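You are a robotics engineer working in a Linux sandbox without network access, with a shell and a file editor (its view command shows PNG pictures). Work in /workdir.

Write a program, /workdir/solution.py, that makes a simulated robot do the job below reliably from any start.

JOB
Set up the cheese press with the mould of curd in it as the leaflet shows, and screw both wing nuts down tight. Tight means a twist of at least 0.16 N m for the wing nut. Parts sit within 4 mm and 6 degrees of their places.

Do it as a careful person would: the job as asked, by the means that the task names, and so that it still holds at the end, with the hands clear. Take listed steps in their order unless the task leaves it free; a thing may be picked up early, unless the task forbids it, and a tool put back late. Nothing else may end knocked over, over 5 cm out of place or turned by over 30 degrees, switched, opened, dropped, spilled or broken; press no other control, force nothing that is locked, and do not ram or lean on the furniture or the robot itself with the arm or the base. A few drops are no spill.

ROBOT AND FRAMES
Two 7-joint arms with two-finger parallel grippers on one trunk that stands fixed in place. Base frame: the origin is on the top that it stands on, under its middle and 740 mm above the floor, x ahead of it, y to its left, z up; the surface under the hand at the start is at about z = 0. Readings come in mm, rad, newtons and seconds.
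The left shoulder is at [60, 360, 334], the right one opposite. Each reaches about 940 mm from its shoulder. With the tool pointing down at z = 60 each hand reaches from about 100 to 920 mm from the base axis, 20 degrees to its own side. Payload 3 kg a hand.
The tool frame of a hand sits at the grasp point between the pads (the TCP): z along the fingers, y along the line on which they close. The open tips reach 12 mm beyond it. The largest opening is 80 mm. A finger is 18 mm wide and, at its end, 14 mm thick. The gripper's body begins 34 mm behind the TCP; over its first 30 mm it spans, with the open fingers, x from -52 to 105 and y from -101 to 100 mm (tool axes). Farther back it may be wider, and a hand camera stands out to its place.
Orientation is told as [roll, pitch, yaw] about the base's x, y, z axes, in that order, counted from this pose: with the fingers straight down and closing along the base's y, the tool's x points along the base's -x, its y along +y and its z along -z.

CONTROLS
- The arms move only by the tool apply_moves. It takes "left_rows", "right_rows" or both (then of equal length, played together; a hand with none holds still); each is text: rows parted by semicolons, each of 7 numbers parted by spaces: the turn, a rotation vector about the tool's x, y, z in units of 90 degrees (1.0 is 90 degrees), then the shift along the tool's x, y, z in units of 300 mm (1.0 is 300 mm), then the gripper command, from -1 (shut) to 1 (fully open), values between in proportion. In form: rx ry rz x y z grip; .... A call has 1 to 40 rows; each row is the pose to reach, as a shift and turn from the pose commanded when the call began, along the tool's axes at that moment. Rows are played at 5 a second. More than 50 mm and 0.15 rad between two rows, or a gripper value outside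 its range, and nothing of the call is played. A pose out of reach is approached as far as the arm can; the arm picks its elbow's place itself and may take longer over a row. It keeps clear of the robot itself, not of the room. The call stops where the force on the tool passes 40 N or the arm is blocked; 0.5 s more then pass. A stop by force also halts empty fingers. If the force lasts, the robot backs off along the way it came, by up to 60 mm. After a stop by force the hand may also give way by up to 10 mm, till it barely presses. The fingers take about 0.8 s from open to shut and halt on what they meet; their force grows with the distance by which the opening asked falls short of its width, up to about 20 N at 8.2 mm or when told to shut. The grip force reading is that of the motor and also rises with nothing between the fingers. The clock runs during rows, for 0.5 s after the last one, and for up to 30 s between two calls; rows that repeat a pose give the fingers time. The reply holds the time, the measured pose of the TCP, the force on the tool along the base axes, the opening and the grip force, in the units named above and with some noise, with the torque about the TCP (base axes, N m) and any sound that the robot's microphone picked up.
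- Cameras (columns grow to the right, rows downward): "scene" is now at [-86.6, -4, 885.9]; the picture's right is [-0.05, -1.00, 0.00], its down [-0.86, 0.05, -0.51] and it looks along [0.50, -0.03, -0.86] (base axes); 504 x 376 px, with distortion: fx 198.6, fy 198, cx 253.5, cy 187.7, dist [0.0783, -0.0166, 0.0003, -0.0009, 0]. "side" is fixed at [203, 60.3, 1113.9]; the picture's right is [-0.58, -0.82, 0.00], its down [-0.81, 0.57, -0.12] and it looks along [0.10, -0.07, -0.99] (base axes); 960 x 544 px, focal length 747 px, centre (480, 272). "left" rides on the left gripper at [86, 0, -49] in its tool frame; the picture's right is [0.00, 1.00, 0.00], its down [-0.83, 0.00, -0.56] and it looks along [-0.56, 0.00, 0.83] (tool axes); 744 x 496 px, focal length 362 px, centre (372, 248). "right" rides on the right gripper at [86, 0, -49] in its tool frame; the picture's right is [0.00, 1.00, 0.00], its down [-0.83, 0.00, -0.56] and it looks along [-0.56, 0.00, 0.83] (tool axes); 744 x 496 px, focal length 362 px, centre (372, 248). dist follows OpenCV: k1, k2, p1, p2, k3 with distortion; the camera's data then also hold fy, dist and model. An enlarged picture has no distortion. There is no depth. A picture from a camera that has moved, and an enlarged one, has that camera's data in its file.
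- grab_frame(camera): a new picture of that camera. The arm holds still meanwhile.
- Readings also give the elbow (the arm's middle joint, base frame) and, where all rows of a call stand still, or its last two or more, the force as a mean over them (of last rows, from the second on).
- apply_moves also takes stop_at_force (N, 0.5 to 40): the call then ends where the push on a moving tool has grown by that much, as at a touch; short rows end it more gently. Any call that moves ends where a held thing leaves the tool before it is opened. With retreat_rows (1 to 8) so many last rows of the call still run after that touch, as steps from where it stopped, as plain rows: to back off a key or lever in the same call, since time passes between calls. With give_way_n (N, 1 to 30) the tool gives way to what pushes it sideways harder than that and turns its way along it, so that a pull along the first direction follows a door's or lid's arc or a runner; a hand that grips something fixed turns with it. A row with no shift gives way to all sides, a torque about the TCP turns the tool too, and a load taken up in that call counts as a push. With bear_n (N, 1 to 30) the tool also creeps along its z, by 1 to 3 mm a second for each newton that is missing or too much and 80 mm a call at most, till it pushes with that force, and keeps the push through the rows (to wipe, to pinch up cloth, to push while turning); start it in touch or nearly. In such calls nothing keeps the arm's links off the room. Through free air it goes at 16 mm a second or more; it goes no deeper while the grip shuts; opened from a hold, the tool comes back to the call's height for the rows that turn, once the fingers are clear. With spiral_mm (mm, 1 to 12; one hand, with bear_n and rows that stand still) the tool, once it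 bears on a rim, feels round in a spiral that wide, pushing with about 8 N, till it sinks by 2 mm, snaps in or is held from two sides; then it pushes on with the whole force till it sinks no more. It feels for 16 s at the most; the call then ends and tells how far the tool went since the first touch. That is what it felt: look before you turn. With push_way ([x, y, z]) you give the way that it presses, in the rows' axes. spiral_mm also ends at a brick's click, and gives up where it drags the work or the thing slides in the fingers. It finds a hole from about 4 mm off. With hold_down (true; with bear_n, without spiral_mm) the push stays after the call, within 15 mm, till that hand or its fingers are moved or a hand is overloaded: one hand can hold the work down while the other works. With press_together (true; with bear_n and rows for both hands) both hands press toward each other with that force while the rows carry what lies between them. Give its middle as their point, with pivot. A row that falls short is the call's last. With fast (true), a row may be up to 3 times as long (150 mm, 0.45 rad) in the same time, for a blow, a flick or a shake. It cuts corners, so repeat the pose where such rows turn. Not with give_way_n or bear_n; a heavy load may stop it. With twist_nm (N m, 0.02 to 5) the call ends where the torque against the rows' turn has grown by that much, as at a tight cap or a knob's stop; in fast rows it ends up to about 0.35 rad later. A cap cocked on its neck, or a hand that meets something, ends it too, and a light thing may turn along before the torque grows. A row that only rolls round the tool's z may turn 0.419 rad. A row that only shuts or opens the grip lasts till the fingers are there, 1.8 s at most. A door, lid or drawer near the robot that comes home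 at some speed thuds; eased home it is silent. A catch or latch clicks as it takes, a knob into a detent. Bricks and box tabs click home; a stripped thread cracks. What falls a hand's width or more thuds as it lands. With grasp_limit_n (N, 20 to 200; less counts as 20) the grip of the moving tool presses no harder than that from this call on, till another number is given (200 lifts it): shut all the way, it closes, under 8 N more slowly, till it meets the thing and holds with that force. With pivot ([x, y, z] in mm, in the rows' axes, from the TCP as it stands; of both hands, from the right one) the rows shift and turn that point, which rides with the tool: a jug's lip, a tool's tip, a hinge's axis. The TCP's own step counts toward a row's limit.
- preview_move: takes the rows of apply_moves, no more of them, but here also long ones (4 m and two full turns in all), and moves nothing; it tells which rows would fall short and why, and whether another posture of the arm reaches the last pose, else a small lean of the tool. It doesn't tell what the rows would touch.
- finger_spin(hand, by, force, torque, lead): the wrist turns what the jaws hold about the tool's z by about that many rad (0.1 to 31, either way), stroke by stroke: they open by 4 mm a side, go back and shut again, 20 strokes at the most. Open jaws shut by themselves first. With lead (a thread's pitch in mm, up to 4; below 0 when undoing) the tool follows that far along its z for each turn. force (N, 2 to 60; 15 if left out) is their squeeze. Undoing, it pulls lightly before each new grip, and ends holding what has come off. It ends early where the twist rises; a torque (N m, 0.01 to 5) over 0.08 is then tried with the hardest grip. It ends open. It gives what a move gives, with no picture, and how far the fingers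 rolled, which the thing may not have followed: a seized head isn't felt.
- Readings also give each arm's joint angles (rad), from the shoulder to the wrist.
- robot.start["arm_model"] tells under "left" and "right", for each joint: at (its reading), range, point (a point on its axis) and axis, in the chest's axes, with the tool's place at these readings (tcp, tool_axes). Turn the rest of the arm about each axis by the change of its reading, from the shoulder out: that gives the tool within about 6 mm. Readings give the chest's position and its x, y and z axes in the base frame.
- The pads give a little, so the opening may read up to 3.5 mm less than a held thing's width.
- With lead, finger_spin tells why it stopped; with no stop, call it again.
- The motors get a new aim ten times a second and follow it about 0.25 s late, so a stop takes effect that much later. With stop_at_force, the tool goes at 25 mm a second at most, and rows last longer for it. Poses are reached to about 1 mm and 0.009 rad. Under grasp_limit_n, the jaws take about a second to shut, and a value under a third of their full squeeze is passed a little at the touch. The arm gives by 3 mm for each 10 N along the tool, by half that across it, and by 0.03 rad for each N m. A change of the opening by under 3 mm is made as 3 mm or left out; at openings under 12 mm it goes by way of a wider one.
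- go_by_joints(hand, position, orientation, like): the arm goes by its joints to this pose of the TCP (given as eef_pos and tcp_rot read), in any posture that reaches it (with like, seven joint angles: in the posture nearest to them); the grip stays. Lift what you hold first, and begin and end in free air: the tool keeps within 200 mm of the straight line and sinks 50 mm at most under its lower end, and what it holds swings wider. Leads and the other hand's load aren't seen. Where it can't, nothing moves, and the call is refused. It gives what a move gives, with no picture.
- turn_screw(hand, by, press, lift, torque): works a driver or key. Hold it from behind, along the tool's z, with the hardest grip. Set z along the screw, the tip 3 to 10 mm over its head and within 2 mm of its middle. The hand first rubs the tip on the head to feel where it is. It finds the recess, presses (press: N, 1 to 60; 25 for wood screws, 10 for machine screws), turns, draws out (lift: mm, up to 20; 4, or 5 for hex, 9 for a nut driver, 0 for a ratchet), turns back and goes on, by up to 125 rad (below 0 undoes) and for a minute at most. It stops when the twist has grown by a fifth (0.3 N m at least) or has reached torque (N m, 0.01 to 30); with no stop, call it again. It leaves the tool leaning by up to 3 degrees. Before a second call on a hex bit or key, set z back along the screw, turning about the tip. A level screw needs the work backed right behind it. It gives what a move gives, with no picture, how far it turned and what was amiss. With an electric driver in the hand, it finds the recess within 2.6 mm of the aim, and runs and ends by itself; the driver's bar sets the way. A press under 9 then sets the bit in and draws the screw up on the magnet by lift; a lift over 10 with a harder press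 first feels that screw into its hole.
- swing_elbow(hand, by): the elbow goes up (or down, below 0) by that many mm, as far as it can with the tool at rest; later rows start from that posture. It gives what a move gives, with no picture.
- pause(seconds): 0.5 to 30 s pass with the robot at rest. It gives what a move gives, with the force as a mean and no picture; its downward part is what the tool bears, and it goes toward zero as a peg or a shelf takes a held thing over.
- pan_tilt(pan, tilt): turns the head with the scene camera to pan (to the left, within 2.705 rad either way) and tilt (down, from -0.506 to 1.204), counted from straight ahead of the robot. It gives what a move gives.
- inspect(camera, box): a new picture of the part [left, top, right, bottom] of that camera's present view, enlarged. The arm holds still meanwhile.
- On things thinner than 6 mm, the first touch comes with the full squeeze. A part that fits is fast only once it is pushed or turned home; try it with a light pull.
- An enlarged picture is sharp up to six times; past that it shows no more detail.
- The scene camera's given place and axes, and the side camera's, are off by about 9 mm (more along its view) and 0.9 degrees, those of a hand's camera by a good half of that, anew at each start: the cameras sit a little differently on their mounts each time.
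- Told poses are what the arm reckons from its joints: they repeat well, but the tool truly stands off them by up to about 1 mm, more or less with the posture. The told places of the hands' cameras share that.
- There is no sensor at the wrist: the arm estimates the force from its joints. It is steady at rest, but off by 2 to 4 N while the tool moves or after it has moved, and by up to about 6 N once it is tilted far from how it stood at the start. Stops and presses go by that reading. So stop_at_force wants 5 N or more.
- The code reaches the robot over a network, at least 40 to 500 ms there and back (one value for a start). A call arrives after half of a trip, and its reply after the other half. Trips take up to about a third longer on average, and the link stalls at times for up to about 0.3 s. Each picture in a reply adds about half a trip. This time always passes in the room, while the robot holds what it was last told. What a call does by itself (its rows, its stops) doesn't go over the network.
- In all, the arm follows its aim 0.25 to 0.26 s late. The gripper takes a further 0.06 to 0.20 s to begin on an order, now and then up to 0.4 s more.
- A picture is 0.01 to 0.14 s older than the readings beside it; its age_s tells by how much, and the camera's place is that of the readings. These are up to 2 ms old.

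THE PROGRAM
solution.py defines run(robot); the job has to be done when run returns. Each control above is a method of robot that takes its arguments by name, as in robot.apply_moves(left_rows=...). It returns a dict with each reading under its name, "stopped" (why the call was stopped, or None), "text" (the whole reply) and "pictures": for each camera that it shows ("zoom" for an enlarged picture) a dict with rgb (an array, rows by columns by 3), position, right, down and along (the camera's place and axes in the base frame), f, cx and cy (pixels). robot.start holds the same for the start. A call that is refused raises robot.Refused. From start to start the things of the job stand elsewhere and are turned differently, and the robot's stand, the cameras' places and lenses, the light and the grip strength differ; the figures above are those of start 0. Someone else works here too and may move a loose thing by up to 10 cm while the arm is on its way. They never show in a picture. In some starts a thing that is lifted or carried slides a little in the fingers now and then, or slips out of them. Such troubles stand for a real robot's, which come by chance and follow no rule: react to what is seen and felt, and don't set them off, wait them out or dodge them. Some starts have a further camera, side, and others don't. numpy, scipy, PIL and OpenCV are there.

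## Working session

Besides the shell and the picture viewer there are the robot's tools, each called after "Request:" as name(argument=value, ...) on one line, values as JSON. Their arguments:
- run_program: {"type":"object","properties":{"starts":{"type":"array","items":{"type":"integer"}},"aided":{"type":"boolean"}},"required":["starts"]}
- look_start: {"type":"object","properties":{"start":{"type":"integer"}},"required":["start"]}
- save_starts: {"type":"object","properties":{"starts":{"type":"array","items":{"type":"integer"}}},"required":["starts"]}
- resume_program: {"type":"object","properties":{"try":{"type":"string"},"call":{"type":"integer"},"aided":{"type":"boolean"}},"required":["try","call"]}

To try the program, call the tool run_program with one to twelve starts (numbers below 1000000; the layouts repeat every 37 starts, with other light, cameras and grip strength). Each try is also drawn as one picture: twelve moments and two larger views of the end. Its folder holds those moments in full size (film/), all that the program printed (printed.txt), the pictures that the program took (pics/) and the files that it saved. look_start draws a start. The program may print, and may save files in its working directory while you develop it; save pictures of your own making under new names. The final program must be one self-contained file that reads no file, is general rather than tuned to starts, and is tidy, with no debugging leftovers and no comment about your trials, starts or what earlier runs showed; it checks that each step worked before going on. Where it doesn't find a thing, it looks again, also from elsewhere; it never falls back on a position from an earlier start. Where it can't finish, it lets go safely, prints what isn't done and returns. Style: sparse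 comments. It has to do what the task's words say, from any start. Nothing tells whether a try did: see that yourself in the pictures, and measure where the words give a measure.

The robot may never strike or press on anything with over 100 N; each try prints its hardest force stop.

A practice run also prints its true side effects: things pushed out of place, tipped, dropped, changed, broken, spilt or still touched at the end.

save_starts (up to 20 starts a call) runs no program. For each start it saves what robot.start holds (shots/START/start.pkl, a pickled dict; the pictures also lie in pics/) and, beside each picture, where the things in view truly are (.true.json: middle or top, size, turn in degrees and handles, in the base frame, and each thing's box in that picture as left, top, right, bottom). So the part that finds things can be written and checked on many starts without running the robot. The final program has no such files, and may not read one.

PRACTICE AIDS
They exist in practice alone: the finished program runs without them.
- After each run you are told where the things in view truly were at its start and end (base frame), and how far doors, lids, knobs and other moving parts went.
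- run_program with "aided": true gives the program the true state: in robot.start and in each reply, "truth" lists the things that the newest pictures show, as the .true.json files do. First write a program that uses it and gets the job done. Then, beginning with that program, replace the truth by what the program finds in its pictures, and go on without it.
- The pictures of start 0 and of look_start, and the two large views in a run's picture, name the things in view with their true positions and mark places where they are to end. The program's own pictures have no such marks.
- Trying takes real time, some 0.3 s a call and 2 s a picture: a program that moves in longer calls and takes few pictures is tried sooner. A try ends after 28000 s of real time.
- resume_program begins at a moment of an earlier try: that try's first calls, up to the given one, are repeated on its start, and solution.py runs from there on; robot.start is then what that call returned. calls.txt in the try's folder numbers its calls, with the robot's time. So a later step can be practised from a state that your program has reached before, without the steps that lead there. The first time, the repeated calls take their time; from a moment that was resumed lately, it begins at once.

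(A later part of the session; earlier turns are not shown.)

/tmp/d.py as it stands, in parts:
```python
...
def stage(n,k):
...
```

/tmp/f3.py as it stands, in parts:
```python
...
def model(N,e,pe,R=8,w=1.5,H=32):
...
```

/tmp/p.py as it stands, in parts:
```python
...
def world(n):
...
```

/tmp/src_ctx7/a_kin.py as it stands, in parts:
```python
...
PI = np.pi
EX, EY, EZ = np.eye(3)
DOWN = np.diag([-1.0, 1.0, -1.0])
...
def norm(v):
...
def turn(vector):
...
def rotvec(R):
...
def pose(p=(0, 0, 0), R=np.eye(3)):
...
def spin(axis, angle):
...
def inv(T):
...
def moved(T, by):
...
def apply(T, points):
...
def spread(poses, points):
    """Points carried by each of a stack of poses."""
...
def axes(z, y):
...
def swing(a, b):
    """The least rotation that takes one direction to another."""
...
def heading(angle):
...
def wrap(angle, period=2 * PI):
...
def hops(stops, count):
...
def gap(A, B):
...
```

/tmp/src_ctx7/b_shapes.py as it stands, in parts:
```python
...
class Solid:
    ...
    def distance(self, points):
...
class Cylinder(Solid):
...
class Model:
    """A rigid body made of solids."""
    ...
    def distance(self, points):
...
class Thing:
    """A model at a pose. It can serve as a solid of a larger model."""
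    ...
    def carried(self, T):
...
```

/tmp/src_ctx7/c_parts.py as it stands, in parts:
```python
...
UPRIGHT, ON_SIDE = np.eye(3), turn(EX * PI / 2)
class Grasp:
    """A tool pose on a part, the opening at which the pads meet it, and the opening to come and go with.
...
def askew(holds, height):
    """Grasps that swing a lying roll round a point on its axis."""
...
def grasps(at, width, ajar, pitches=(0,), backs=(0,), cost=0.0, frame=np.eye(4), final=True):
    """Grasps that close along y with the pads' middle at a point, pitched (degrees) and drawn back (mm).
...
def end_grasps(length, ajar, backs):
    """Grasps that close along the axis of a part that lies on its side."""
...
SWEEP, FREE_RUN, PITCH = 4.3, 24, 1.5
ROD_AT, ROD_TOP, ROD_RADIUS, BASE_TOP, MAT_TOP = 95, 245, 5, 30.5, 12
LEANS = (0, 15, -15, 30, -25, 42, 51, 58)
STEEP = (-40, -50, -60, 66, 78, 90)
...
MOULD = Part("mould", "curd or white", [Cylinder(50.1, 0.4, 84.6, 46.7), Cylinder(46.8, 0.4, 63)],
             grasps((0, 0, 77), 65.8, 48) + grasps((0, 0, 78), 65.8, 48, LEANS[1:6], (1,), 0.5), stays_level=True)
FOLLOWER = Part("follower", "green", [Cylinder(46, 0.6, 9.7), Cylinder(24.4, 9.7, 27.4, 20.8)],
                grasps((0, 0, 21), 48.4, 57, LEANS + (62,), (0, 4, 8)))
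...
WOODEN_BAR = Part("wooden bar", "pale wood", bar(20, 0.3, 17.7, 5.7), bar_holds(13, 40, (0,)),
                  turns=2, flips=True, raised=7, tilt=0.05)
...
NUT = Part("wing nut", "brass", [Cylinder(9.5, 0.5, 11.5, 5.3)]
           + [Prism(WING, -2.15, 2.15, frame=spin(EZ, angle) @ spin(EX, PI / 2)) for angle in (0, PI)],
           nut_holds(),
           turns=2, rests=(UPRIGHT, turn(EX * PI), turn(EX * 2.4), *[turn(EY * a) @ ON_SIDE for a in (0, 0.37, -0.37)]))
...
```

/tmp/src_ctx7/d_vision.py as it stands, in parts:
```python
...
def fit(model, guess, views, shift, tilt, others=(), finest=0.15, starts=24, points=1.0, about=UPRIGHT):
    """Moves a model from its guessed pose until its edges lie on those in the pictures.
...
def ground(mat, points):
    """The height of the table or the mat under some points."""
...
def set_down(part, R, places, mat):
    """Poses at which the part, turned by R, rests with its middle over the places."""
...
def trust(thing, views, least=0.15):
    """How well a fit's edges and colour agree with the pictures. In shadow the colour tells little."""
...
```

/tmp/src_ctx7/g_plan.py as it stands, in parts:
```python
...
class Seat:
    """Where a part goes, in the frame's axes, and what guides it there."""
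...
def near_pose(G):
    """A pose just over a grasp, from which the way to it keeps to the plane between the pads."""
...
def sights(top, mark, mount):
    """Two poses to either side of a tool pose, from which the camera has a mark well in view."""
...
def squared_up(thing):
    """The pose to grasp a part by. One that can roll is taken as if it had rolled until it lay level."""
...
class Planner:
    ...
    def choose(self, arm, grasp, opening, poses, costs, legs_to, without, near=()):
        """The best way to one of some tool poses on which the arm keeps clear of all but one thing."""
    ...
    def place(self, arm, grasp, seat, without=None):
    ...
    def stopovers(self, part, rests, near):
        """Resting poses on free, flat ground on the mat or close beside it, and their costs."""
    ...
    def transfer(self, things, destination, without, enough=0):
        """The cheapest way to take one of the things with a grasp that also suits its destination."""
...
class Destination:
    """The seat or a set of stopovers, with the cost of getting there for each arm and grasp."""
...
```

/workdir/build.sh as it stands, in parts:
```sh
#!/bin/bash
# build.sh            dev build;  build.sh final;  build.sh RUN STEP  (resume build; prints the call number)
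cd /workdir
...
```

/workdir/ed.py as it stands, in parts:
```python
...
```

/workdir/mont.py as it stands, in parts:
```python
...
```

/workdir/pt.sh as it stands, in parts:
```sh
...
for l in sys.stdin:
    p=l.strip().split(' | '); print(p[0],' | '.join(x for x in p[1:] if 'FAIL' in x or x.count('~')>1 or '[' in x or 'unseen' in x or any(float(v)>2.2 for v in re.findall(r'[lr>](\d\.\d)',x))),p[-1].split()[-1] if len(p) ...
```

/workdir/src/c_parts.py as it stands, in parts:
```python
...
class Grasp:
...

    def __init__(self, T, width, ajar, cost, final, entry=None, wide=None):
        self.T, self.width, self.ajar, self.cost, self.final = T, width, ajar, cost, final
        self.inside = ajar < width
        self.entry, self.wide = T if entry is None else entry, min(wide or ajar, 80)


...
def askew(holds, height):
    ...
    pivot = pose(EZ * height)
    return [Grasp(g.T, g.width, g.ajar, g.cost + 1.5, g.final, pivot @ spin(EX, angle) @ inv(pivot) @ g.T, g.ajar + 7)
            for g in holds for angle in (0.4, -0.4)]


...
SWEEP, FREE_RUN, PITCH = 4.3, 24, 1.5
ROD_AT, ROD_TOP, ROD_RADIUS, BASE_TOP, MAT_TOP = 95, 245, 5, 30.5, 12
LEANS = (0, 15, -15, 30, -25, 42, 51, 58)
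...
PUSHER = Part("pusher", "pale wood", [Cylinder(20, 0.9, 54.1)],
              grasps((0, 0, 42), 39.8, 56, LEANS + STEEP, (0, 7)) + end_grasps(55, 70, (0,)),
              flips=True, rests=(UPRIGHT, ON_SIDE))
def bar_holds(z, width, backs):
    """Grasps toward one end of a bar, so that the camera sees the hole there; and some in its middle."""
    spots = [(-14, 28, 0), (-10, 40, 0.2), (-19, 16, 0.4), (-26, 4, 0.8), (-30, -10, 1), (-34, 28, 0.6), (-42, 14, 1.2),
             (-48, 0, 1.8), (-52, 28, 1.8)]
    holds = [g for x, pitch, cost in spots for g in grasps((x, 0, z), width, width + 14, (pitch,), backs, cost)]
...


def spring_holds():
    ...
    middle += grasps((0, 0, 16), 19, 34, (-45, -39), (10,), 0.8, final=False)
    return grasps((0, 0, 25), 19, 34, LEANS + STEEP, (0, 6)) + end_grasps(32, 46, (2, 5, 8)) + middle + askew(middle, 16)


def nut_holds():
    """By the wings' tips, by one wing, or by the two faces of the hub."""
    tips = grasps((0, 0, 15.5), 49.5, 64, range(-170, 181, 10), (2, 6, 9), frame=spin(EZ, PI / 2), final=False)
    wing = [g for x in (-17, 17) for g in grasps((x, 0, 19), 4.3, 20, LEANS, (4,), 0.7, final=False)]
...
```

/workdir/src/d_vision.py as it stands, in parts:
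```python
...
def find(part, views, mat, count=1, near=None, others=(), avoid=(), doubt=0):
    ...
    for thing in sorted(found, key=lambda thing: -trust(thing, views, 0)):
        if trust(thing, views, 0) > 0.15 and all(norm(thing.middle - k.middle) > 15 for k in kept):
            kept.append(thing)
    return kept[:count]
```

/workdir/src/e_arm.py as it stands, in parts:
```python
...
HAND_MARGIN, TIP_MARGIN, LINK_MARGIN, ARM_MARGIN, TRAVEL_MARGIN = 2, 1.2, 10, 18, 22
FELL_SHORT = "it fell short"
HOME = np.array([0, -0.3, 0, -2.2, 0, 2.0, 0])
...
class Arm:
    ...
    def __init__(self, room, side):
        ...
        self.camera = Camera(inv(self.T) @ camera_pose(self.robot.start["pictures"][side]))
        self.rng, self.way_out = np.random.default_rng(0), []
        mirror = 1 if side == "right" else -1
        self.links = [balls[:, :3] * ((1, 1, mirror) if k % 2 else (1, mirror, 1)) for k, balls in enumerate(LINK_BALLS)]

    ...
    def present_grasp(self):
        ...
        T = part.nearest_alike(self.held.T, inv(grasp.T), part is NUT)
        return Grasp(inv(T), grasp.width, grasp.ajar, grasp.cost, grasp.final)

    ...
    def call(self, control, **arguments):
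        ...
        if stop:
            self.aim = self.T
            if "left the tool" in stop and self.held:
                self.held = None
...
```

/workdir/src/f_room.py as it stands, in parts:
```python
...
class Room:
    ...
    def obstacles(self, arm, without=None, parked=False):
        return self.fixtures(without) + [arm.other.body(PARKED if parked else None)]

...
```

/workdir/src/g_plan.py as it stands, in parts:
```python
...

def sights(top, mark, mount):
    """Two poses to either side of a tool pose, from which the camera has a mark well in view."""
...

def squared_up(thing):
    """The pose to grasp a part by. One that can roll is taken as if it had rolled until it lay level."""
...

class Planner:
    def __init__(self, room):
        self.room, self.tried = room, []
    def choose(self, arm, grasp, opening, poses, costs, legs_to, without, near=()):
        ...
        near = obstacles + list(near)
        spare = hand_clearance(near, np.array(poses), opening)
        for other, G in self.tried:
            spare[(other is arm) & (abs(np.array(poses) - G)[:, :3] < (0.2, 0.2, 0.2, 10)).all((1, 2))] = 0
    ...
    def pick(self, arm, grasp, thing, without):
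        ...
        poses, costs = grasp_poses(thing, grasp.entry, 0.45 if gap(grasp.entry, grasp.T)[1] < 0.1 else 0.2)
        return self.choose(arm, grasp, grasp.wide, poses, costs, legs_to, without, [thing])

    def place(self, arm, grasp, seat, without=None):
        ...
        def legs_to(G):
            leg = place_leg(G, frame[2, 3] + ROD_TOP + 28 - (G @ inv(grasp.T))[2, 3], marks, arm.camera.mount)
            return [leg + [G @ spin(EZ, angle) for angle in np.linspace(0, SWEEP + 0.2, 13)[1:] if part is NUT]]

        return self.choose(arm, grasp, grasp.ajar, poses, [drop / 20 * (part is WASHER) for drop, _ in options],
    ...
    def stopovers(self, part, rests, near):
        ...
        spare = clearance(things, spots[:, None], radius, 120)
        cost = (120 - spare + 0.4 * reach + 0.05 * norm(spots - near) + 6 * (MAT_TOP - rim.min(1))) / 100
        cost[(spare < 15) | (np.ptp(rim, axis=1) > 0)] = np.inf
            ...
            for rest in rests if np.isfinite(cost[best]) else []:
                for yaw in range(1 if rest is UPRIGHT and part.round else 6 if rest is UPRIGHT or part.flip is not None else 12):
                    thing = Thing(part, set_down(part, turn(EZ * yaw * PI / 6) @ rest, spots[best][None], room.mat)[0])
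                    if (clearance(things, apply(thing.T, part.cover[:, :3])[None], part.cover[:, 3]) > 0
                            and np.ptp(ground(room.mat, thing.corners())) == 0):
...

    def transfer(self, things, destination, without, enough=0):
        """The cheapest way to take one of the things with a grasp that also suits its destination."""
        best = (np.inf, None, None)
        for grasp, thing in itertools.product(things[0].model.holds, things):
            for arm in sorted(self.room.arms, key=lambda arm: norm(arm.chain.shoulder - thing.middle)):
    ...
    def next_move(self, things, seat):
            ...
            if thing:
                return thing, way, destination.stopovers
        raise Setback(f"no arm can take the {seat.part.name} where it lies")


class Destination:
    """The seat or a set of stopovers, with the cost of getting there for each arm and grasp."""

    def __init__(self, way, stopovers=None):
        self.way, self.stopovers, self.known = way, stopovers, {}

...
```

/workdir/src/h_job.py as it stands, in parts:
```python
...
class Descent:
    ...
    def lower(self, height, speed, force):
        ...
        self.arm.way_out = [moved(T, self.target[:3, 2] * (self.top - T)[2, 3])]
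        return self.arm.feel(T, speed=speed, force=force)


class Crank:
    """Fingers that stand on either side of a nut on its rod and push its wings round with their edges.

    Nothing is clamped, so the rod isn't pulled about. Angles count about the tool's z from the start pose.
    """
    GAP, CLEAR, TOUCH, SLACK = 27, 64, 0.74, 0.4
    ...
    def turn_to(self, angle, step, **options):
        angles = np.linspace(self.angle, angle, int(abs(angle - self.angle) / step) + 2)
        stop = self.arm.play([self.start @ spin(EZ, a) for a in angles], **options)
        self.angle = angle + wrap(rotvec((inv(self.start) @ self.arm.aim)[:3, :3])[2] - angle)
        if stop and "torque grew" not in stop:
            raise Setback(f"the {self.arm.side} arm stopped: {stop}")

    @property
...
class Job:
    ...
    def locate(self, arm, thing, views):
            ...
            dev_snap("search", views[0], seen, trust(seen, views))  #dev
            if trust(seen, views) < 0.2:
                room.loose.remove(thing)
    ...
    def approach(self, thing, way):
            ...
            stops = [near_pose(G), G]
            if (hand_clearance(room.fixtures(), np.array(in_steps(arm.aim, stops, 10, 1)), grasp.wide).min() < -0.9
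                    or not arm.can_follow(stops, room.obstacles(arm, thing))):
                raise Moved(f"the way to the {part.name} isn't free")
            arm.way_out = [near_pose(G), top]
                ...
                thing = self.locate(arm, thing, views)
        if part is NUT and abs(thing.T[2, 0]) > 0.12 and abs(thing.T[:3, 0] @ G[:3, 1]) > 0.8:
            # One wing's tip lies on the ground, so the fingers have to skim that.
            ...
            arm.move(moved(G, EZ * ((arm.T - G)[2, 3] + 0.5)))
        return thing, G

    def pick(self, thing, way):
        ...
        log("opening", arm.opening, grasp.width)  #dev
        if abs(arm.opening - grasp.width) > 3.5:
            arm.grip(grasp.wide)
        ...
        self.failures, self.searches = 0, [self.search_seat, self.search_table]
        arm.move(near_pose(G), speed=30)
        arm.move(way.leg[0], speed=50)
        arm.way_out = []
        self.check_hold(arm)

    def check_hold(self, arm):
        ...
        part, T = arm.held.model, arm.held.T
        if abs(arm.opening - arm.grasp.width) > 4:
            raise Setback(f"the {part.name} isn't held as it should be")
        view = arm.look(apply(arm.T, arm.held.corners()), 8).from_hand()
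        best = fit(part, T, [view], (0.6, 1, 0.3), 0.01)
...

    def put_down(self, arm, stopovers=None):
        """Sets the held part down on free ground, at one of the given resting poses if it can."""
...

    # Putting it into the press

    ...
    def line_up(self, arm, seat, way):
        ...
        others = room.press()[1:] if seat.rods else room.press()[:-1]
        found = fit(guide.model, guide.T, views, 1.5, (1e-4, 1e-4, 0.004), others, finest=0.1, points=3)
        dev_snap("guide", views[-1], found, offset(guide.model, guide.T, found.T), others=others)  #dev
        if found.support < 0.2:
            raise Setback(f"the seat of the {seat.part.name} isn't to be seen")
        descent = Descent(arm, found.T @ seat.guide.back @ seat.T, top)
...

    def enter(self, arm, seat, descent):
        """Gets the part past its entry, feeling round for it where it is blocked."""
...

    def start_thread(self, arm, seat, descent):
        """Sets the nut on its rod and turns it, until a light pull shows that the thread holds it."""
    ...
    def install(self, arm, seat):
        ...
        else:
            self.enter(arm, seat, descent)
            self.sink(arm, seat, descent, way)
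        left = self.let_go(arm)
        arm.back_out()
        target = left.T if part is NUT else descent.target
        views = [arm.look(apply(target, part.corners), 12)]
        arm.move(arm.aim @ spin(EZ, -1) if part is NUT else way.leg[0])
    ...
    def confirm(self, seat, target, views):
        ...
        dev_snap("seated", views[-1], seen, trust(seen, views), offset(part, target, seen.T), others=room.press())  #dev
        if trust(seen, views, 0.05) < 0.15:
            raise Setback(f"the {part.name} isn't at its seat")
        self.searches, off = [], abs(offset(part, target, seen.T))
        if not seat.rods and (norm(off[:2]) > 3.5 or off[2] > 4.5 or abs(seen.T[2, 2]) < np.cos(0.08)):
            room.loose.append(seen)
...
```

View /workdir/v/m.png

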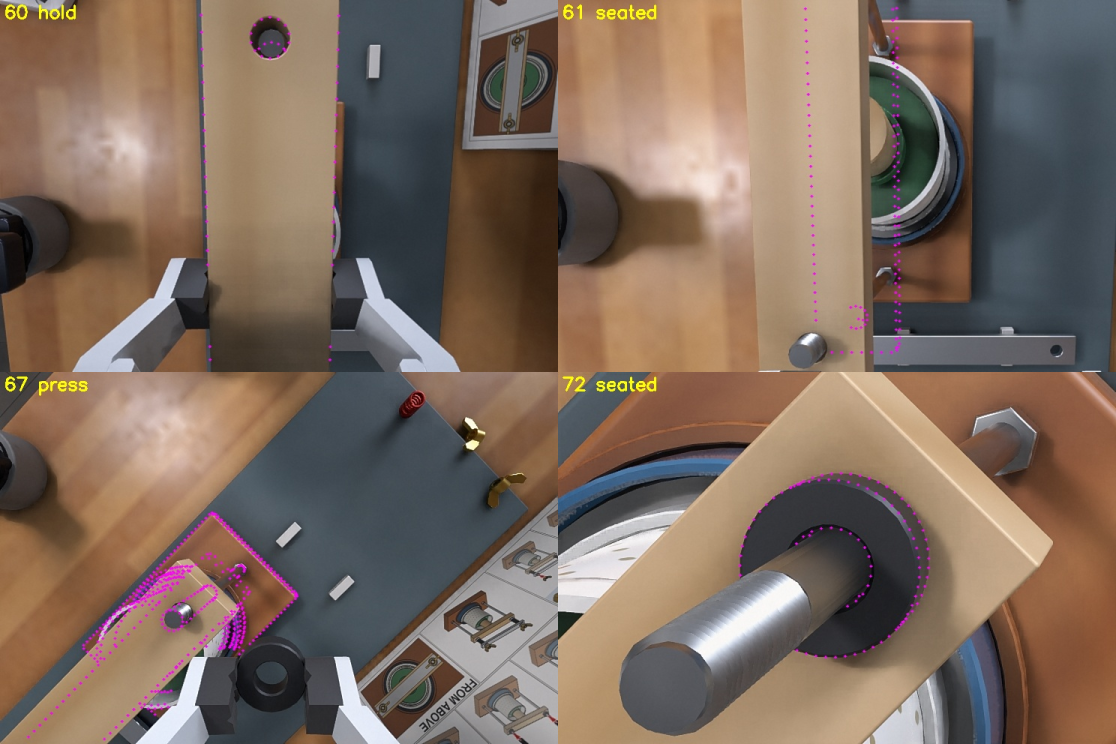

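```bash
cd /workdir && rm -rf /tmp/src_ctx8 && cp -r src /tmp/src_ctx8 && cat > /tmp/e1.py <<'EOF'
import sys; sys.path.insert(0,'/workdir')
from ed import *
# parts
sub(C,'''    def __init__(self, T, width, ajar, cost, final, entry=None, wide=None):
        self.T, self.width, self.ajar, self.cost, self.final = T, width, ajar, cost, final
        self.inside = ajar < width
        self.entry, self.wide = T if entry is None else entry, min(wide or ajar, 80)
''','''    def __init__(self, T, width, ajar, cost, final, entry=None, wide=None, rough=False):
        self.T, self.width, self.ajar, self.cost, self.final = T, width, ajar, cost, final
        self.inside, self.rough = ajar < width, rough
        self.entry, self.wide = T if entry is None else entry, min(wide or ajar, 80)

    def holds_at(self, opening):
        return opening > 2.5 if self.rough else abs(opening - self.width) < 3.7

    def purchase(self, held):
        """How much of the pads lies on a part that is given in the tool's axes."""
        pad = np.mgrid[-8:9:2, 0:1, -7:12:2].reshape(3, -1).T + EY * (self.width / 2 + 14 * self.inside)
        return (held.distance(np.vstack([pad, pad * (1, -1, 1)])) < 2).sum()
''')
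sub(C,'''              grasps((0, 0, 42), 39.8, 56, LEANS + STEEP, (0, 7)) + end_grasps(55, 70, (0,)),''',
'''              grasps((0, 0, 36), 39.8, 56, LEANS + STEEP) + grasps((0, 0, 42), 39.8, 56, LEANS + STEEP, (0, 7), 0.3)
              + end_grasps(55, 70, (0,)),''')
sub(C,'''    return grasps((0, 0, 25), 19, 34, LEANS + STEEP, (0, 6)) + end_grasps(32, 46, (2, 5, 8)) + middle + askew(middle, 16)''',
'''    end = grasps((0, 0, 19), 19, 34, LEANS + STEEP) + grasps((0, 0, 25), 19, 34, LEANS + STEEP, (0, 6), 0.3)
    return end + end_grasps(32, 46, (2, 5, 8)) + middle + askew(middle, 16)''')
sub(C,"range(-170, 181, 10), (2, 6, 9), frame=spin(EZ, PI / 2), final=False)","range(-170, 181, 10), (2, 4, 6, 9),\n                  frame=spin(EZ, PI / 2), final=False)")
sub(C,'''    spots = [(-14, 28, 0), (-10, 40, 0.2), (-19, 16, 0.4), (-26, 4, 0.8), (-30, -10, 1), (-34, 28, 0.6), (-42, 14, 1.2),
             (-48, 0, 1.8), (-52, 28, 1.8)]''','''    spots = [(-14, 28, 0), (-10, 40, 0.2), (-19, 16, 0.4), (-26, 4, 0.8), (-30, -10, 1), (-34, 28, 0.6),
             (-42, 14, 1.2), (-48, 0, 1.8), (-52, 28, 1.8)]''')
sub(C,'''    return [Grasp(g.T, g.width, g.ajar, g.cost + 1.5, g.final, pivot @ spin(EX, angle) @ inv(pivot) @ g.T, g.ajar + 7)
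            for g in holds for angle in (0.4, -0.4)]''','''    swings = [pivot @ spin(EX, angle) @ inv(pivot) for angle in (0.4, -0.4)]
    return [Grasp(g.T, g.width, g.ajar, g.cost + 1.5, g.final, S @ g.T, g.ajar + 7) for g in holds for S in swings]''')
# vision
sub(D,'''        if trust(thing, views, 0) > 0.15 and all(norm(thing.middle - k.middle) > 15 for k in kept):
            kept.append(thing)''','''        sunk = clearance(others, apply(thing.T, part.body)[:, None], 0) < 0
        if trust(thing, views, 0) > 0.15 and sunk.mean() < 0.2 and all(norm(thing.middle - k.middle) > 15 for k in kept):
            kept.append(thing)''')
# arm
sub(E,"        return Grasp(inv(T), grasp.width, grasp.ajar, grasp.cost, grasp.final)","        return Grasp(inv(T), grasp.width, grasp.ajar, grasp.cost, grasp.final)")
sub(E,'''        self.rng, self.way_out = np.random.default_rng(0), []
''','''        self.rng, self.way_out = np.random.default_rng(0), []
        self.foot = Thing(Model([Cylinder(102, 0, 230)]), pose(self.chain.shoulder * (1, 1, 0)))
''')
sub(E,'''            if "left the tool" in stop and self.held:''','''            if LOST_HOLD in stop and self.held:''')
sub(E,'''FELL_SHORT = "it fell short"''','''FELL_SHORT, LOST_HOLD = "it fell short", "left the tool"''')
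sub(E,'''                self.aim = self.T
                return FELL_SHORT''','''                log("  FELL SHORT", gap(self.T, T), self.q, self.room.readings["text"][:600])  #dev
                self.aim = self.T
                return FELL_SHORT''')
sub(F,"return self.fixtures(without) + [arm.other.body(PARKED if parked else None)]","return self.fixtures(without) + [arm.other.foot, arm.other.body(PARKED if parked else None)]")
# planner
cut(G,"def sights(","def squared_up(",'''def sights(top, mark, mount, window):
    """Two poses to either side of a tool pose, from which a mark shows within some angles below the camera's axis."""
    camera, across = top @ mount, top[:3, 1]
    ahead, sight = np.cross(across, EZ), mark - camera[:3, 3]
    slopes = np.tan(np.clip(np.arctan2(camera[:3, 2] @ ahead, -camera[2, 2]) + np.array(window), -1, 1))
    shift = sight @ ahead - np.clip(sight @ ahead, *-sight[2] * slopes)
    return [moved(top, ahead * shift + across * y) for y in (46, -46)]


def windows(part, grasp, mount):
    """Where in the picture the seat should show: first of all above a wide part that would hide it."""
    corners = apply(inv(grasp.T @ mount), part.corners)
    rim = np.arctan2(corners[:, 1], corners[:, 2]).min()
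    return [np.clip((rim - 0.2, rim - 0.05), -0.45, 0.2)] * part.stays_level + [(-0.3, 0.2)]


def place_leg(G, height, marks, mount, window):
    """Two poses to look at each mark from, the pose over the seat, and the way down; three poses make each hop."""
    top = moved(G, EZ * height)
    stops = [T for k, mark in enumerate(marks) for T in sights(top, mark, mount, window)[::1 - 2 * k]]
    return hops(stops + [top], 3) + hops([top, G], 7) + [G]


''')
sub(G,'''class Planner:
''','''def finger_ends(poses, opening):
    corners = itertools.product((-9, 9), (-opening / 2, opening / 2), [12])
    return spread(poses, np.array(list(corners), float))


def skims(thing, G):
    """Whether a grasp has to catch a wing's tip that lies on the ground."""
    return (thing.model is NUT and abs(thing.T[2, 0]) > 0.12) & (abs(G[..., :3, 1] @ thing.T[:3, 0]) > 0.8)


def rough_holds(thing):
    """Pinches from above at any heading. They serve only to carry a small part to a better place."""
    body, corners, found = apply(thing.T, thing.model.body), thing.corners(), []
    for yaw, pitch in itertools.product(np.arange(24) * PI / 12, (0, 0.4, -0.4, 0.75, -0.7)):
        R = turn(EZ * yaw) @ turn(EY * pitch) @ DOWN
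        across = (corners - body.mean(0)) @ R[:, 1]
        G = pose(body.mean(0) + R[:, 1] * (across.min() + across.max()) / 2, R) @ pose(-EZ * 5)
        G = moved(G, EZ * max(thing.low[2] + 2.5 - finger_ends(G, 0)[:, 2].min(), 0))
        width = np.ptp(across)
        if width < 68:
            cost = abs(pitch) + width / 30
            found.append(Grasp(inv(squared_up(thing)) @ G, width, width + 11, cost, False, rough=True))
    return sorted(found, key=lambda grasp: grasp.cost)


class Planner:
''')
sub(G,'''        spare = hand_clearance(near, np.array(poses), opening)
''','''        spare = np.minimum(hand_clearance(near, np.array(poses), opening),
                           hand_clearance(obstacles, np.array(poses), grasp.width))
''')
sub(G,'''        return self.choose(arm, grasp, grasp.wide, poses, costs, legs_to, without, [thing])
''','''        ends = finger_ends(poses, grasp.wide)
        flat = np.ptp(ground(room.mat, ends), axis=1) == 0
        deep = ends[..., 2].min(1) < apply(thing.T, EZ * 15)[2] - 6.3
        fit_for_it = ~skims(thing, poses) | grasp.rough | flat & deep & (poses[:, 2, 2] < -0.9)
        return self.choose(arm, grasp, grasp.wide, poses[fit_for_it], costs[fit_for_it], legs_to, without, [thing])
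''')
sub(G,'''            leg = place_leg(G, frame[2, 3] + ROD_TOP + 28 - (G @ inv(grasp.T))[2, 3], marks, arm.camera.mount)
            return [leg + [G @ spin(EZ, angle) for angle in np.linspace(0, SWEEP + 0.2, 13)[1:] if part is NUT]]
''','''            height, mount = frame[2, 3] + ROD_TOP + 28 - (G @ inv(grasp.T))[2, 3], arm.camera.mount
            sweep = [G @ spin(EZ, angle) for angle in np.linspace(0, SWEEP + 0.2, 13)[1:] if part is NUT]
            return [place_leg(G, height, marks, mount, window) + sweep for window in windows(part, grasp, mount)]
''')
sub(G,"0.05 * norm(spots - near)","0.15 * norm(spots - near)")
sub(G,'''                for yaw in range(1 if rest is UPRIGHT and part.round else 6 if rest is UPRIGHT or part.flip is not None else 12):
                    thing = Thing(part, set_down(part, turn(EZ * yaw * PI / 6) @ rest, spots[best][None], room.mat)[0])
''','''                yaws = 1 if rest is UPRIGHT and part.round else 6 if rest is UPRIGHT or part.round else 12
                for R in turn(np.outer(np.arange(yaws) * PI / 6, EZ)) @ rest:
                    thing = Thing(part, set_down(part, R, spots[best][None], room.mat)[0])
''')
sub(G,'''    def transfer(self, things, destination, without, enough=0):''','''    def transfer(self, things, destination, without, enough=0, holds=None):''')
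sub(G,"itertools.product(things[0].model.holds, things)","itertools.product(holds or things[0].model.holds, things)")
sub(G,'''                return thing, way, destination.stopovers
        raise''','''                return thing, way, destination.stopovers
        for thing in things if len(seat.part.rests) > 1 else []:
            spots = self.stopovers(seat.part, [thing.T[:3, :3]], thing.middle)
            spots = [spot for spot in spots if norm(spot[0].middle - thing.middle) > 50]
            destination = Destination(lambda arm, grasp: self.put_down(arm, grasp, spots, thing), spots)
            way = self.transfer([thing], destination, thing, holds=rough_holds(thing))[2]
            if way:
                return thing, way, spots
        raise''')
# job
sub(H,'''        angles = np.linspace(self.angle, angle, int(abs(angle - self.angle) / step) + 2)
        stop = self.arm.play([self.start @ spin(EZ, a) for a in angles], **options)
        self.angle = angle + wrap(rotvec((inv(self.start) @ self.arm.aim)[:3, :3])[2] - angle)
        if stop and "torque grew" not in stop:
            raise Setback(f"the {self.arm.side} arm stopped: {stop}")
''','''        for _ in range(3):
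            angles = np.linspace(self.angle, angle, int(abs(angle - self.angle) / step) + 2)
            stop = self.arm.play([self.start @ spin(EZ, a) for a in angles], **options)
            middle = angles.mean()
            self.angle = middle + wrap(rotvec((inv(self.start) @ self.arm.aim)[:3, :3])[2] - middle)
            if not stop or "torque grew" in stop:
                return
            if LOST_HOLD not in stop:
                break
        raise Setback(f"the {self.arm.side} arm stopped: {stop}")
''')
sub(H,"if trust(seen, views) < 0.2:","if trust(seen, views) < 0.22:")
sub(H,'''            if (hand_clearance(room.fixtures(), np.array(in_steps(arm.aim, stops, 10, 1)), grasp.wide).min() < -0.9
                    or not arm.can_follow(stops, room.obstacles(arm, thing))):
''','''            spare = min(hand_clearance(room.fixtures(), np.array(in_steps(arm.aim, stops, 10, 1)), grasp.wide).min(),
                        hand_clearance(room.fixtures(thing), G[None], grasp.width)[0])
            if spare < -0.9 or not arm.can_follow(stops, room.obstacles(arm, thing)):
                log("  not free", spare, [(getattr(t.model, "name", k), hand_clearance([t], np.array(stops), grasp.wide).min()) for k, t in enumerate(room.fixtures()) if hand_clearance([t], np.array(stops), grasp.wide).min() < 0])  #dev
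''')
cut(H,"        if part is NUT and abs(thing.T[2, 0]) > 0.12","        return thing, G",'''        if skims(thing, G) and not grasp.rough:
            arm.feel(moved(G, -EZ * 7), speed=6, force=5)
            log("skim", (arm.T - G)[2, 3], (arm.aim - G)[2, 3])  #dev
            arm.move(moved(G, EZ * (arm.T - G)[2, 3]))
''')
sub(H,"        if abs(arm.opening - grasp.width) > 3.5:","        if not grasp.holds_at(arm.opening):")
sub(H,'''        arm.move(near_pose(G), speed=30)
        arm.move(way.leg[0], speed=50)
        arm.way_out = []
        self.check_hold(arm)
''','''        taken = arm.held
        arm.move(near_pose(G), speed=30)
        arm.move(way.leg[0], speed=50)
        arm.way_out = []
        self.check_hold(arm)
        log("purchase", grasp.purchase(arm.held), grasp.purchase(taken))  #dev
        if norm(arm.held.middle - taken.middle) > 5 and grasp.purchase(arm.held) < 0.45 * grasp.purchase(taken):
            self.set_down(arm, moved(G, EZ * (taken.carried(G).low - arm.held.carried(G).low)[2]), way.leg[0])
            raise Moved(f"the {part.name} has slid too far in the fingers")
''')
sub(H,'''        if abs(arm.opening - arm.grasp.width) > 4:
            raise Setback(f"the {part.name} isn't held as it should be")
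''','''        if not arm.grasp.holds_at(arm.opening):
            raise Setback(f"the {part.name} isn't held as it should be")
        if arm.grasp.rough:
            return
''')
cut(H,"    def put_down(self","    # Putting it into",'''    def set_down(self, arm, G, top):
        """Lowers the held part to the ground and lets go. A nut is too easily tipped in the fingers to feel with."""
        room, part = self.room, arm.held.model
        arm.way_out = [near_pose(G), top]
        if not arm.feel(near_pose(G), moved(G, EZ * 5)):
            arm.feel(moved(G, EZ * (0.7 if part is NUT else -1)), speed=6, force=5)
        thing = self.let_go(arm)
        R = thing.T[:3, :3]
        R = swing(R[:, 2], EZ) @ R if R[2, 2] > 0.8 else R
        room.loose.append(Thing(part, set_down(part, R, thing.middle[None], room.mat)[0]))
        self.searches = []
        log("put down", part.name, room.loose[-1].middle, thing.T[2, :3])  #dev
        arm.back_out()

    def put_down(self, arm, stopovers=None):
        """Sets the held part down on free ground, at one of the given resting poses if it can."""
        part, planner = arm.held.model, self.planner
        way = planner.put_down(arm, arm.present_grasp(), stopovers or [])
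        for rests in [part.rests] + [[(arm.T @ arm.held.T)[:3, :3]]] * (len(part.rests) > 1):
            for grasp in (arm.present_grasp(), arm.grasp):
                if not way.arm:
                    way = planner.put_down(arm, grasp, planner.stopovers(part, rests, arm.T[:3, 3]))
        if not way.arm:
            raise Setback(f"there is no room to put the {part.name} down")
        self.set_out(way)
        self.set_down(arm, way.leg[-1], way.leg[0])

''')
sub(H,'''        found = fit(guide.model, guide.T, views, 1.5, (1e-4, 1e-4, 0.004), others, finest=0.1, points=3)
''','''        found = guide
        for shift in ((2, 2, 0.3), (0.5, 0.5, 0.8)):
            found = fit(guide.model, found.T, views, shift, (1e-4, 1e-4, 0.004), others, finest=0.1, points=3)
''')
sub(H,"        if found.support < 0.2:\n","        if found.support < 0.2 and found.count > 60:\n")
cut(H,"    def enter(self","    def start_thread(",'''    def enter(self, arm, seat, descent, edge, play):
        """Gets the part past an edge at some height, feeling round for the way where it is blocked."""
        goal = max(edge - (14 if len(seat.rods) > 1 else 8), 2)
        rings = [heading(np.arange(6 * k) * PI / 3 / k + k) * k for k in (1, 2)]
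        for count, aside in enumerate(descent.aside + np.vstack([np.zeros(3), *rings]) * play):
            descent.aside = aside
            arm.move(descent.tool_at(edge + 5), descent.tool_at(edge + 3), speed=30)
            touched, hold = descent.lower(goal, 6, 5), arm.held
            log("entry", count, aside, descent.height - edge, touched)  #dev
            if seat.rods or touched and count % 3 == 0:
                self.check_hold(arm)
            if descent.height < goal + 3.5 and gap(hold.T, arm.held.T)[1] < 0.035 + 1 / seat.part.reach:
                return
            descent.back_off(edge + 4)
        raise Setback(f"the {seat.part.name} doesn't go in")

    def sink(self, arm, seat, descent, way):
        """Lowers a part that has entered until it rests on its seat; one on the rods may slide the last bit."""
        part = seat.part
        drop = (self.room.frame.back @ way.bottom @ inv(way.grasp.T))[2, 3] - seat.z
        if part is WOODEN_BAR:
            self.enter(arm, seat, descent, seat.entry - THREAD_LENGTH, 0.6)
        for force in (7, 10, 14):
            if descent.height < drop + 6 or not descent.lower(drop + 4, 25, force):
                break
        if part is MOULD and descent.height < 6:
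            # The mould draws the parts under it to the middle, so that their play doesn't add up.
            log("centring", (self.room.frame.T - descent.target)[:2, 3], descent.aside)  #dev
            descent.aside = (self.room.frame.T - descent.target)[:3, 3] * (1, 1, 0)
            arm.move(descent.tool_at(descent.height), speed=10)
        if drop < 1:
            descent.lower(-4, 6, 5)
        log("height", part.name, descent.height, "entry", seat.entry, "drop", drop)  #dev
        if descent.height > (seat.entry - 8 if seat.rods else 8 if part is FOLLOWER else 4):
            raise Setback(f"the {part.name} doesn't go down to its seat")

''')
sub(H,'''        return self.arm.feel(T, speed=speed, force=force)
''','''        return self.arm.feel(T, speed=speed, force=force)

    def back_off(self, height):
        """Raises the part until its lowest corner is at some height."""
        arm = self.arm
        slant = np.ptp(arm.held.carried(arm.T).corners()[:, 2]) - arm.held.model.height
        arm.move(moved(arm.aim, EZ * (height - self.height + slant)), speed=20)
''')
sub(H,"            self.enter(arm, seat, descent)\n","            self.enter(arm, seat, descent, seat.entry, part.play)\n")
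sub(C,"ROD_AT, ROD_TOP, ROD_RADIUS, BASE_TOP, MAT_TOP = 95, 245, 5, 30.5, 12","ROD_AT, ROD_TOP, THREAD_LENGTH, BASE_TOP, MAT_TOP = 95, 245, 30, 30.5, 12")
EOF
python3 /tmp/e1.py && grep -n "ROD_RADIUS" -r src; grep -h "guide\|seated" runs/043_start12[04568]/log.txt | head -0; for r in 120 124 125 126 128; do awk '/=== STEP [0-4] /{f=1} /=== STEP 5/{f=0} f&&/guide|seated|entry|height/' runs/043_start$r/log.txt | cut -c1-110 | tail -22 | head -14; echo; done | head -50
```

```text
[95]   s8 guide 0.43/1238 [ 0.21 -0.09  0.1  -0.    0.    0.  ]
[111] entry 0 [0. 0. 0.] -2.74 False
[112] height whey dish 0.36 entry 5.40 drop -0.00
[127]   s10 seated 0.65/403 0.61 [-0.12 -0.97  0.25 -0.07  0.08  0.  ]
[165]   s19 guide 0.54/702 [ 0.36  0.07 -0.02  0.   -0.   -0.  ]
[181] entry 0 [0. 0. 0.] -7.52 False
[183] height drain plate 1.18 entry 18.30 drop 0.00
[198]   s21 seated 0.60/493 0.50 [ 0.95  2.6   0.94 -0.07  0.08  0.  ]
[238]   s29 guide 0.62/1009 [-0.1   0.03 -0.19 -0.   -0.   -0.  ]
[254] entry 0 [0. 0. 0.] -9.13 False
[256] height mould 0.57 entry 14.10 drop -0.00
[270]   s31 seated 0.58/324 0.53 [ 0.39  0.3   0.96 -0.07  0.08 -0.  ]
[311]   s39 guide 0.52/607 [ 0.17 -0.13 -0.28 -0.   -0.   -0.  ]
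[323] entry 0 [0. 0. 0.] -7.69 False

[142]   s10 seated 0.54/355 0.50 [ 1.02  0.34  0.09 -0.12 -0.1  -0.  ]
[180]   s18 guide 0.53/808 [-0.38 -0.11  0.27  0.    0.    0.  ]
[195] entry 0 [0. 0. 0.] -1.34 True
[200] entry 1 [0.86 1.35 0.  ] -0.34 True
[204] entry 2 [-0.73  1.42  0.  ] 0.06 True
[207] entry 3 [-1.6   0.08  0.  ] -0.24 True
[212] entry 4 [-0.86 -1.35  0.  ] -1.02 True
[217] entry 5 [ 0.73 -1.42  0.  ] -8.12 False
[220] height drain plate 0.98 entry 18.30 drop 0.00
[235]   s22 seated 0.60/504 0.50 [-1.16 -0.28  0.34 -0.12 -0.1  -0.  ]
[270]   s30 guide 0.64/825 [-0.24  0.27  1.42 -0.    0.    0.  ]
[286] entry 0 [0. 0. 0.] -8.88 False
[289] height mould -0.48 entry 14.10 drop -0.00
[304]   s32 seated 0.52/304 0.39 [-1.06  1.19 -0.23 -0.12 -0.1   0.  ]

[119]   s8 guide 0.51/1303 [-0.09  0.43  1.6   0.   -0.    0.  ]
[137] entry 0 [0. 0. 0.] -3.92 False
[138] height whey dish -0.42 entry 5.40 drop -0.01
[154]   s10 seated 0.69/416 0.65 [-0.93 -0.11 -0.84 -0.05  0.08 -0.  ]
[203]   s18 guide 0.55/851 [ 0.25 -0.67  0.83  0.   -0.    0.  ]
[221] entry 0 [0. 0. 0.] -8.38 False
[224] height drain plate 0.92 entry 18.30 drop -0.00
[240]   s20 seated 0.49/577 0.44 [ 0.88  0.35  0.27 -0.05  0.08 -0.  ]
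[287]   s28 guide 0.64/865 [-0.23 -0.25  1.69 -0.    0.   -0.  ]
[305] entry 0 [0. 0. 0.] -10.06 False
[307] height mould -0.27 entry 14.10 drop -0.00
[323]   s30 seated 0.56/343 0.51 [ 0.05  0.39  0.22 -0.05  0.08 -0.  ]
[365]   s38 guide 0.56/575 [ 0.29  0.07  1.23  0.   -0.    0.  ]
[379] entry 0 [0. 0. 0.] -7.93 False

[100]   s8 guide 0.52/1171 [ 0.07 -0.09  1.25  0.   -0.   -0.  ]
[116] entry 0 [0. 0. 0.] -3.13 False
[117] height whey dish -0.76 entry 5.40 drop -0.00
[132]   s10 seated 0.69/428 0.65 [ 0.11 -0.27 -0.87 -0.05 -0.02  0.  ]
[170]   s18 guide 0.66/684 [ 0.09 -0.08  0.2  -0.    0.    0.  ]
```

```bash
cd /workdir && for f in runs/04[0-3]*/log.txt; do awk '/=== STEP/{s=$4} /seated/ && s<5 {split($4,a,"/"); print s, a[1], a[2], $5}' $f; done | sort -k2 -n | head -8; cat > /tmp/e2.py <<'EOF'
import sys; sys.path.insert(0,'/workdir')
from ed import *
sub(H,'''            descent.aside = (self.room.frame.T - descent.target)[:3, 3] * (1, 1, 0)
''','''            descent.aside = (apply(self.room.frame.T, EZ * seat.z) - descent.target[:3, 3]) * (1, 1, 0)
''')
sub(H,"        target = left.T if part is NUT else descent.target\n","        target = left.T if part is NUT else moved(descent.target, descent.aside * (part is MOULD))\n")
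sub(H,"        if trust(seen, views, 0.05) < 0.15:\n            raise Setback(f\"the {part.name} isn't at its seat\")","        if trust(seen, views, 0.05) < 0.15 or not seat.rods and seen.support < 0.3:\n            raise Setback(f\"the {part.name} isn't at its seat\")")
sub(H,"norm(off[:2]) > 3.5 or off[2] > 4.5","norm(off[:2]) > 6 or off[2] > 4.5")
EOF
python3 /tmp/e2.py; ./build.sh; cat dev.py | head -20; time ./pt.sh 10 16 12 14
```

```text
4 0.14 123 0.05
4 0.15 126 0.06
4 0.16 125 0.06
4 0.20 128 0.08
4 0.21 117 0.18
4 0.22 116 0.19
3 0.46 287 0.43
3 0.48 318 0.47
import glob as _g
for _f in sorted(_g.glob('/workdir/src/[a-z]_*.py')): exec(compile(open(_f).read(),_f,'exec'))
exec(open('/workdir/devvis.py').read()); exec(open('/workdir/fake.py').read())
import time

def dev_call(*a): pass
def log(*a): pass
def dev_predict(*a): pass
10  wash r2.5p0>0.8d8 | wing l1.2p-40~11 l0.7p0>0.6 [18s] | wing FAIL@[495. 372.  11.] 55 55
12   34
14  spri l2.3p51>0.5 48
16  wing l0.4p-80~90 l1.1p70~23 r1.3p0>0.5 [34s] | wing l1.1p0~90 l1.3p70~23 l0.8p0>0.6 [25s] 95 95
real	2m23.477s
user	3m48.997s
sys	0m1.457s
```

```bash
cd /workdir && cat > /tmp/r10.py <<'EOF'
import sys,os
os.chdir('/workdir')
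__name__='x'
exec(open('/tmp/d.py').read()); exec(open('/workdir/q.py').read().split('from mont import mont')[1])
r,P,seat=stage(10,14)
r=world(10); 
for i in range(14):
    s=Seat(i,r.stacked); r.stacked.append(Thing(s.part,s.T))
r.loose=[t for t in r.loose if t.model is NUT and t.middle[0]>490]
P=Planner(r); th=r.loose[0]; print(th.T, apply(r.mat.back,th.middle), r.frame.T[:3,3])
H=rough_holds(th); print(len(H))
why(r,th,H)
EOF
python3 /tmp/r10.py 2>&1 | cut -c1-200 | head -50
```

```text
[[ -0.946  -0.26   -0.196 497.381]
 [ -0.326   0.755   0.569 365.086]
 [  0.      0.602  -0.799  20.703]
 [  0.      0.      0.      1.   ]] [115. 432.  11.] [318.  -60.   12.4]
120
```

```bash
cd /workdir && cat > /tmp/e3.py <<'EOF'
import sys; sys.path.insert(0,'/workdir')
from ed import *
cut(G,"def rough_holds(","class Planner:",'''def rough_holds(thing):
    """Pinches from above at any heading. They serve only to carry a small part to a better place."""
    body, found = apply(thing.T, thing.model.body), []
    for floor in {thing.low[2] + 2.5, max(thing.low[2], MAT_TOP) + 2.5}:
        upper = body[body[:, 2] > floor + 1]
        if len(upper) < len(body) / 5:
            continue
        for yaw, pitch in itertools.product(np.arange(24) * PI / 12, (0, 0.4, -0.4, 0.75, -0.7)):
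            R = turn(EZ * yaw) @ turn(EY * pitch) @ DOWN
            across = (thing.corners() - upper.mean(0)) @ R[:, 1]
            G = pose(upper.mean(0) + R[:, 1] * (across.min() + across.max()) / 2, R) @ pose(-EZ * 4)
            G = moved(G, EZ * max(floor - finger_ends(G, 0)[:, 2].min(), 0))
            width, cost = np.ptp(across), abs(pitch) + np.ptp(across) / 30 + 2 * (1 - len(upper) / len(body))
            found.append(Grasp(inv(squared_up(thing)) @ G, width, width + 11, cost, False, rough=True))
    return sorted(found, key=lambda grasp: grasp.cost)


''')
EOF
python3 /tmp/e3.py; python3 /tmp/r10.py 2>&1 | cut -c1-200 | head -30
```

```text
[[ -0.946  -0.26   -0.196 497.381]
 [ -0.326   0.755   0.569 365.086]
 [  0.      0.602  -0.799  20.703]
 [  0.      0.      0.      1.   ]] [115. 432.  11.] [318.  -60.   12.4]
240
p2 w24.56704222038496 at[ 2.  8. -2.] n1 hand 1.3  | l room 40 own 40 [] cost 0.7 | r noIK
p-7 w26.57363618642085 at[ 2.  8. -1.] n1 hand 1.3  | l room 40 own 40 [] cost 0.8 | r noIK
p11 w29.515305164219967 at[ 1. 10.  0.] n1 hand 1.3  | l room 40 own 40 [] cost 0.7 | r noIK
p-15 w31.72184676622203 at[ 3. 10. -0.] n1 hand -1.5  ['blk4']
p20 w35.47248024998139 at[-1. 11.  1.] n1 hand 1.3  | l room 40 own 40 [] cost 0.7 | r noIK
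p-16 w24.56704222038496 at[ 1.  9. -4.] n1 hand -2.5  ['blk4']
p20 w24.56704222038496 at[ 4.  9. -3.] n1 hand 1.3  | l room 40 own 40 [] cost 1.3 | r noIK
p-20 w24.56704222038496 at[ 4.  9. -3.] n1 hand 1.3  | l room 40 own 40 [] cost 1.0 | r noIK
p12 w26.57363618642085 at[ 4.  9. -3.] n1 hand 1.3  | l room 40 own 40 [] cost 1.2 | r room 7 own 40 [] cost 2.2
p-12 w26.573636186420842 at[ 4.  9. -3.] n1 hand 1.3  | l room 40 own 40 [] cost 1.0 | r room 7 own 40 [] cost 2.1
p-8 w29.515305164219967 at[-0. 11. -2.] n1 hand -2.7  ['blk4']
p29 w29.515305164219967 at[ 3. 12. -2.] n1 hand 1.3  | l room 40 own 40 [] cost 1.2 | r noIK
p-29 w29.51530516421997 at[ 3. 12. -2.] n1 hand 1.3  | l room 40 own 40 [] cost 1.0 | r noIK
p27 w43.55588550044319 at[-1. 10.  0.] n1 hand 1.3  | l room 40 own 40 [] cost 0.7 | r noIK
p-4 w31.721846766222015 at[ 5. 11. -2.] n1 hand 1.3  | l room 40 own 40 [] cost 1.0 | r room 9 own 40 [] cost 2.0
p4 w31.72184676622203 at[ 5. 11. -2.] n1 hand 1.3  | l room 40 own 40 [] cost 1.4 | r room 9 own 40 [] cost 2.1
p-35 w24.56704222038496 at[ 5. 10. -4.] n1 hand 1.3  | l room 40 own 40 [] cost 2.0 | r room 8 own 40 [] cost 2.6
p-38 w35.47248024998137 at[ 1. 13. -0.] n1 hand 1.3  | l room 40 own 40 [] cost 1.0 | r noIK
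p0 w35.47248024998139 at[-2. 12. -1.] n1 hand -3.7  ['blk4']
p38 w35.47248024998139 at[ 1. 13. -0.] n1 hand 1.3  | l room 40 own 40 [] cost 1.1 | r noIK
p-27 w26.573636186420842 at[ 5.  9. -4.] n1 hand 1.3  | l room 40 own 40 [] cost 1.4 | r room 2 own 40 [] cost inf
p3 w39.583417203495394 at[ 5. 10. -3.] n1 hand -3.7  ['blk4']
p-3 w39.5834172034954 at[ 5. 10. -3.] n1 hand -3.7  ['blk4']
p-43 w29.51530516421997 at[ 4. 12. -2.] n1 hand 1.3  | l noIK | r noIK
p-21 w31.721846766222015 at[ 6. 10. -3.] n1 hand 1.3  | l room 40 own 40 [] cost 1.4 | r room 0 own 40 [] cost inf
```

```bash
cd /workdir && ./build.sh && time ./pt.sh 0 1 2 3 4 5 6 7 8 9 10 11 13 15 17 18 19 20 21 22 23 24 25 26 27 28 29 30 31 32 33 34 35 36 > /tmp/pt.out 2>&1; cat /tmp/pt.out | cut -c1-220
```

```text
Still running in the background as job /tmp/bash_jobs.1000/7470f7e2513a (pid 10373).
```

```bash
cat /tmp/bash_jobs.1000/7470f7e2513a/stdout | cut -c1-220; cat /tmp/bash_jobs.1000/7470f7e2513a/stderr
```

```text
~~~^^~~~~~~~~~~~~~~~~~~~~~~~~~~~~~~~  
~~~^^~~~~~~~~~~~~~~~~~~~~~~~~~~~~~~~  
line+=f' {desc(way)}p{pitch(way.grasp)}'+'S'*(way.grasp.wide!=way.grasp.ajar)  
line+=f' {desc(way)}p{pitch(way.grasp)}'+'S'*(way.grasp.wide!=way.grasp.ajar)  
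File "/tmp/p.py", line 40, in <module>  
File "/tmp/p.py", line 40, in <module>  
0   36
Traceback (most recent call last):  
Traceback (most recent call last):  
TypeError: can't multiply sequence by non-int of type 'numpy.bool'  
TypeError: can't multiply sequence by non-int of type 'numpy.bool'  
1  spri l2.3p0~90 l1.1p-50>0.6 50
2  wing l0.8p0~90 l1.4p70~23 l0.8p0>1.2 [25s] 59 59
3  wing l1.5p-30~0 r0.7p0>0.9 [15s] 63 63
4   36
5   38
6  spri r2.5p0~90 l1.3p-50>0.6 82
7   51
8   41
9  spri l1.6p0~90 l1.0p66>0.6 [15s] | wing l2.4p0~90 l0.7p0~90 l1.2p70~23 l0.5p0>1.8 [65s] 116 116
11  foll r2.4p30>0.8 | wing l0.7p0~90 l1.2p70~23 l0.4p0>1.1 [41s] 86 86
15   34
18   35
20  wing l0.6p0~90 l1.4p70~23 l0.6p0>0.4 [36s] | wing l0.9p0~90 l1.5p70~23 l0.8p0>0.6 [26s] 105 105
22  wing l0.7p0~90 l1.3p70~23 l0.4p0>1.4 [20s] 61 61
24   43
26  wing l1.3p-40~11 r0.7p0>1.0 [16s] 50 50
28   45
30  spri l2.5p51>0.5 | wash r2.5p0>0.8d8 | wing r1.3p0~90 l1.1p70~23 l0.5p0>0.4 [37s] 76 76

real	15m55.243s
user	20m50.098s
sys	0m6.917s
```

```bash
cd /workdir && sed -i "s/'S'\*(way.grasp.wide!=way.grasp.ajar)/'S'*bool(way.grasp.wide!=way.grasp.ajar)+'R'*way.grasp.rough/" /tmp/p.py && sed -i "s/if 'FAIL' in x/if 'R' in x or 'FAIL' in x/" pt.sh && time ./pt.sh 10 32 13 17 19 21 23 25 27 29 31 33 34 35 36 2>&1 | cut -c1-220
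```

```text
Still running in the background as job /tmp/bash_jobs.1000/102908b5fce8 (pid 10861).
```

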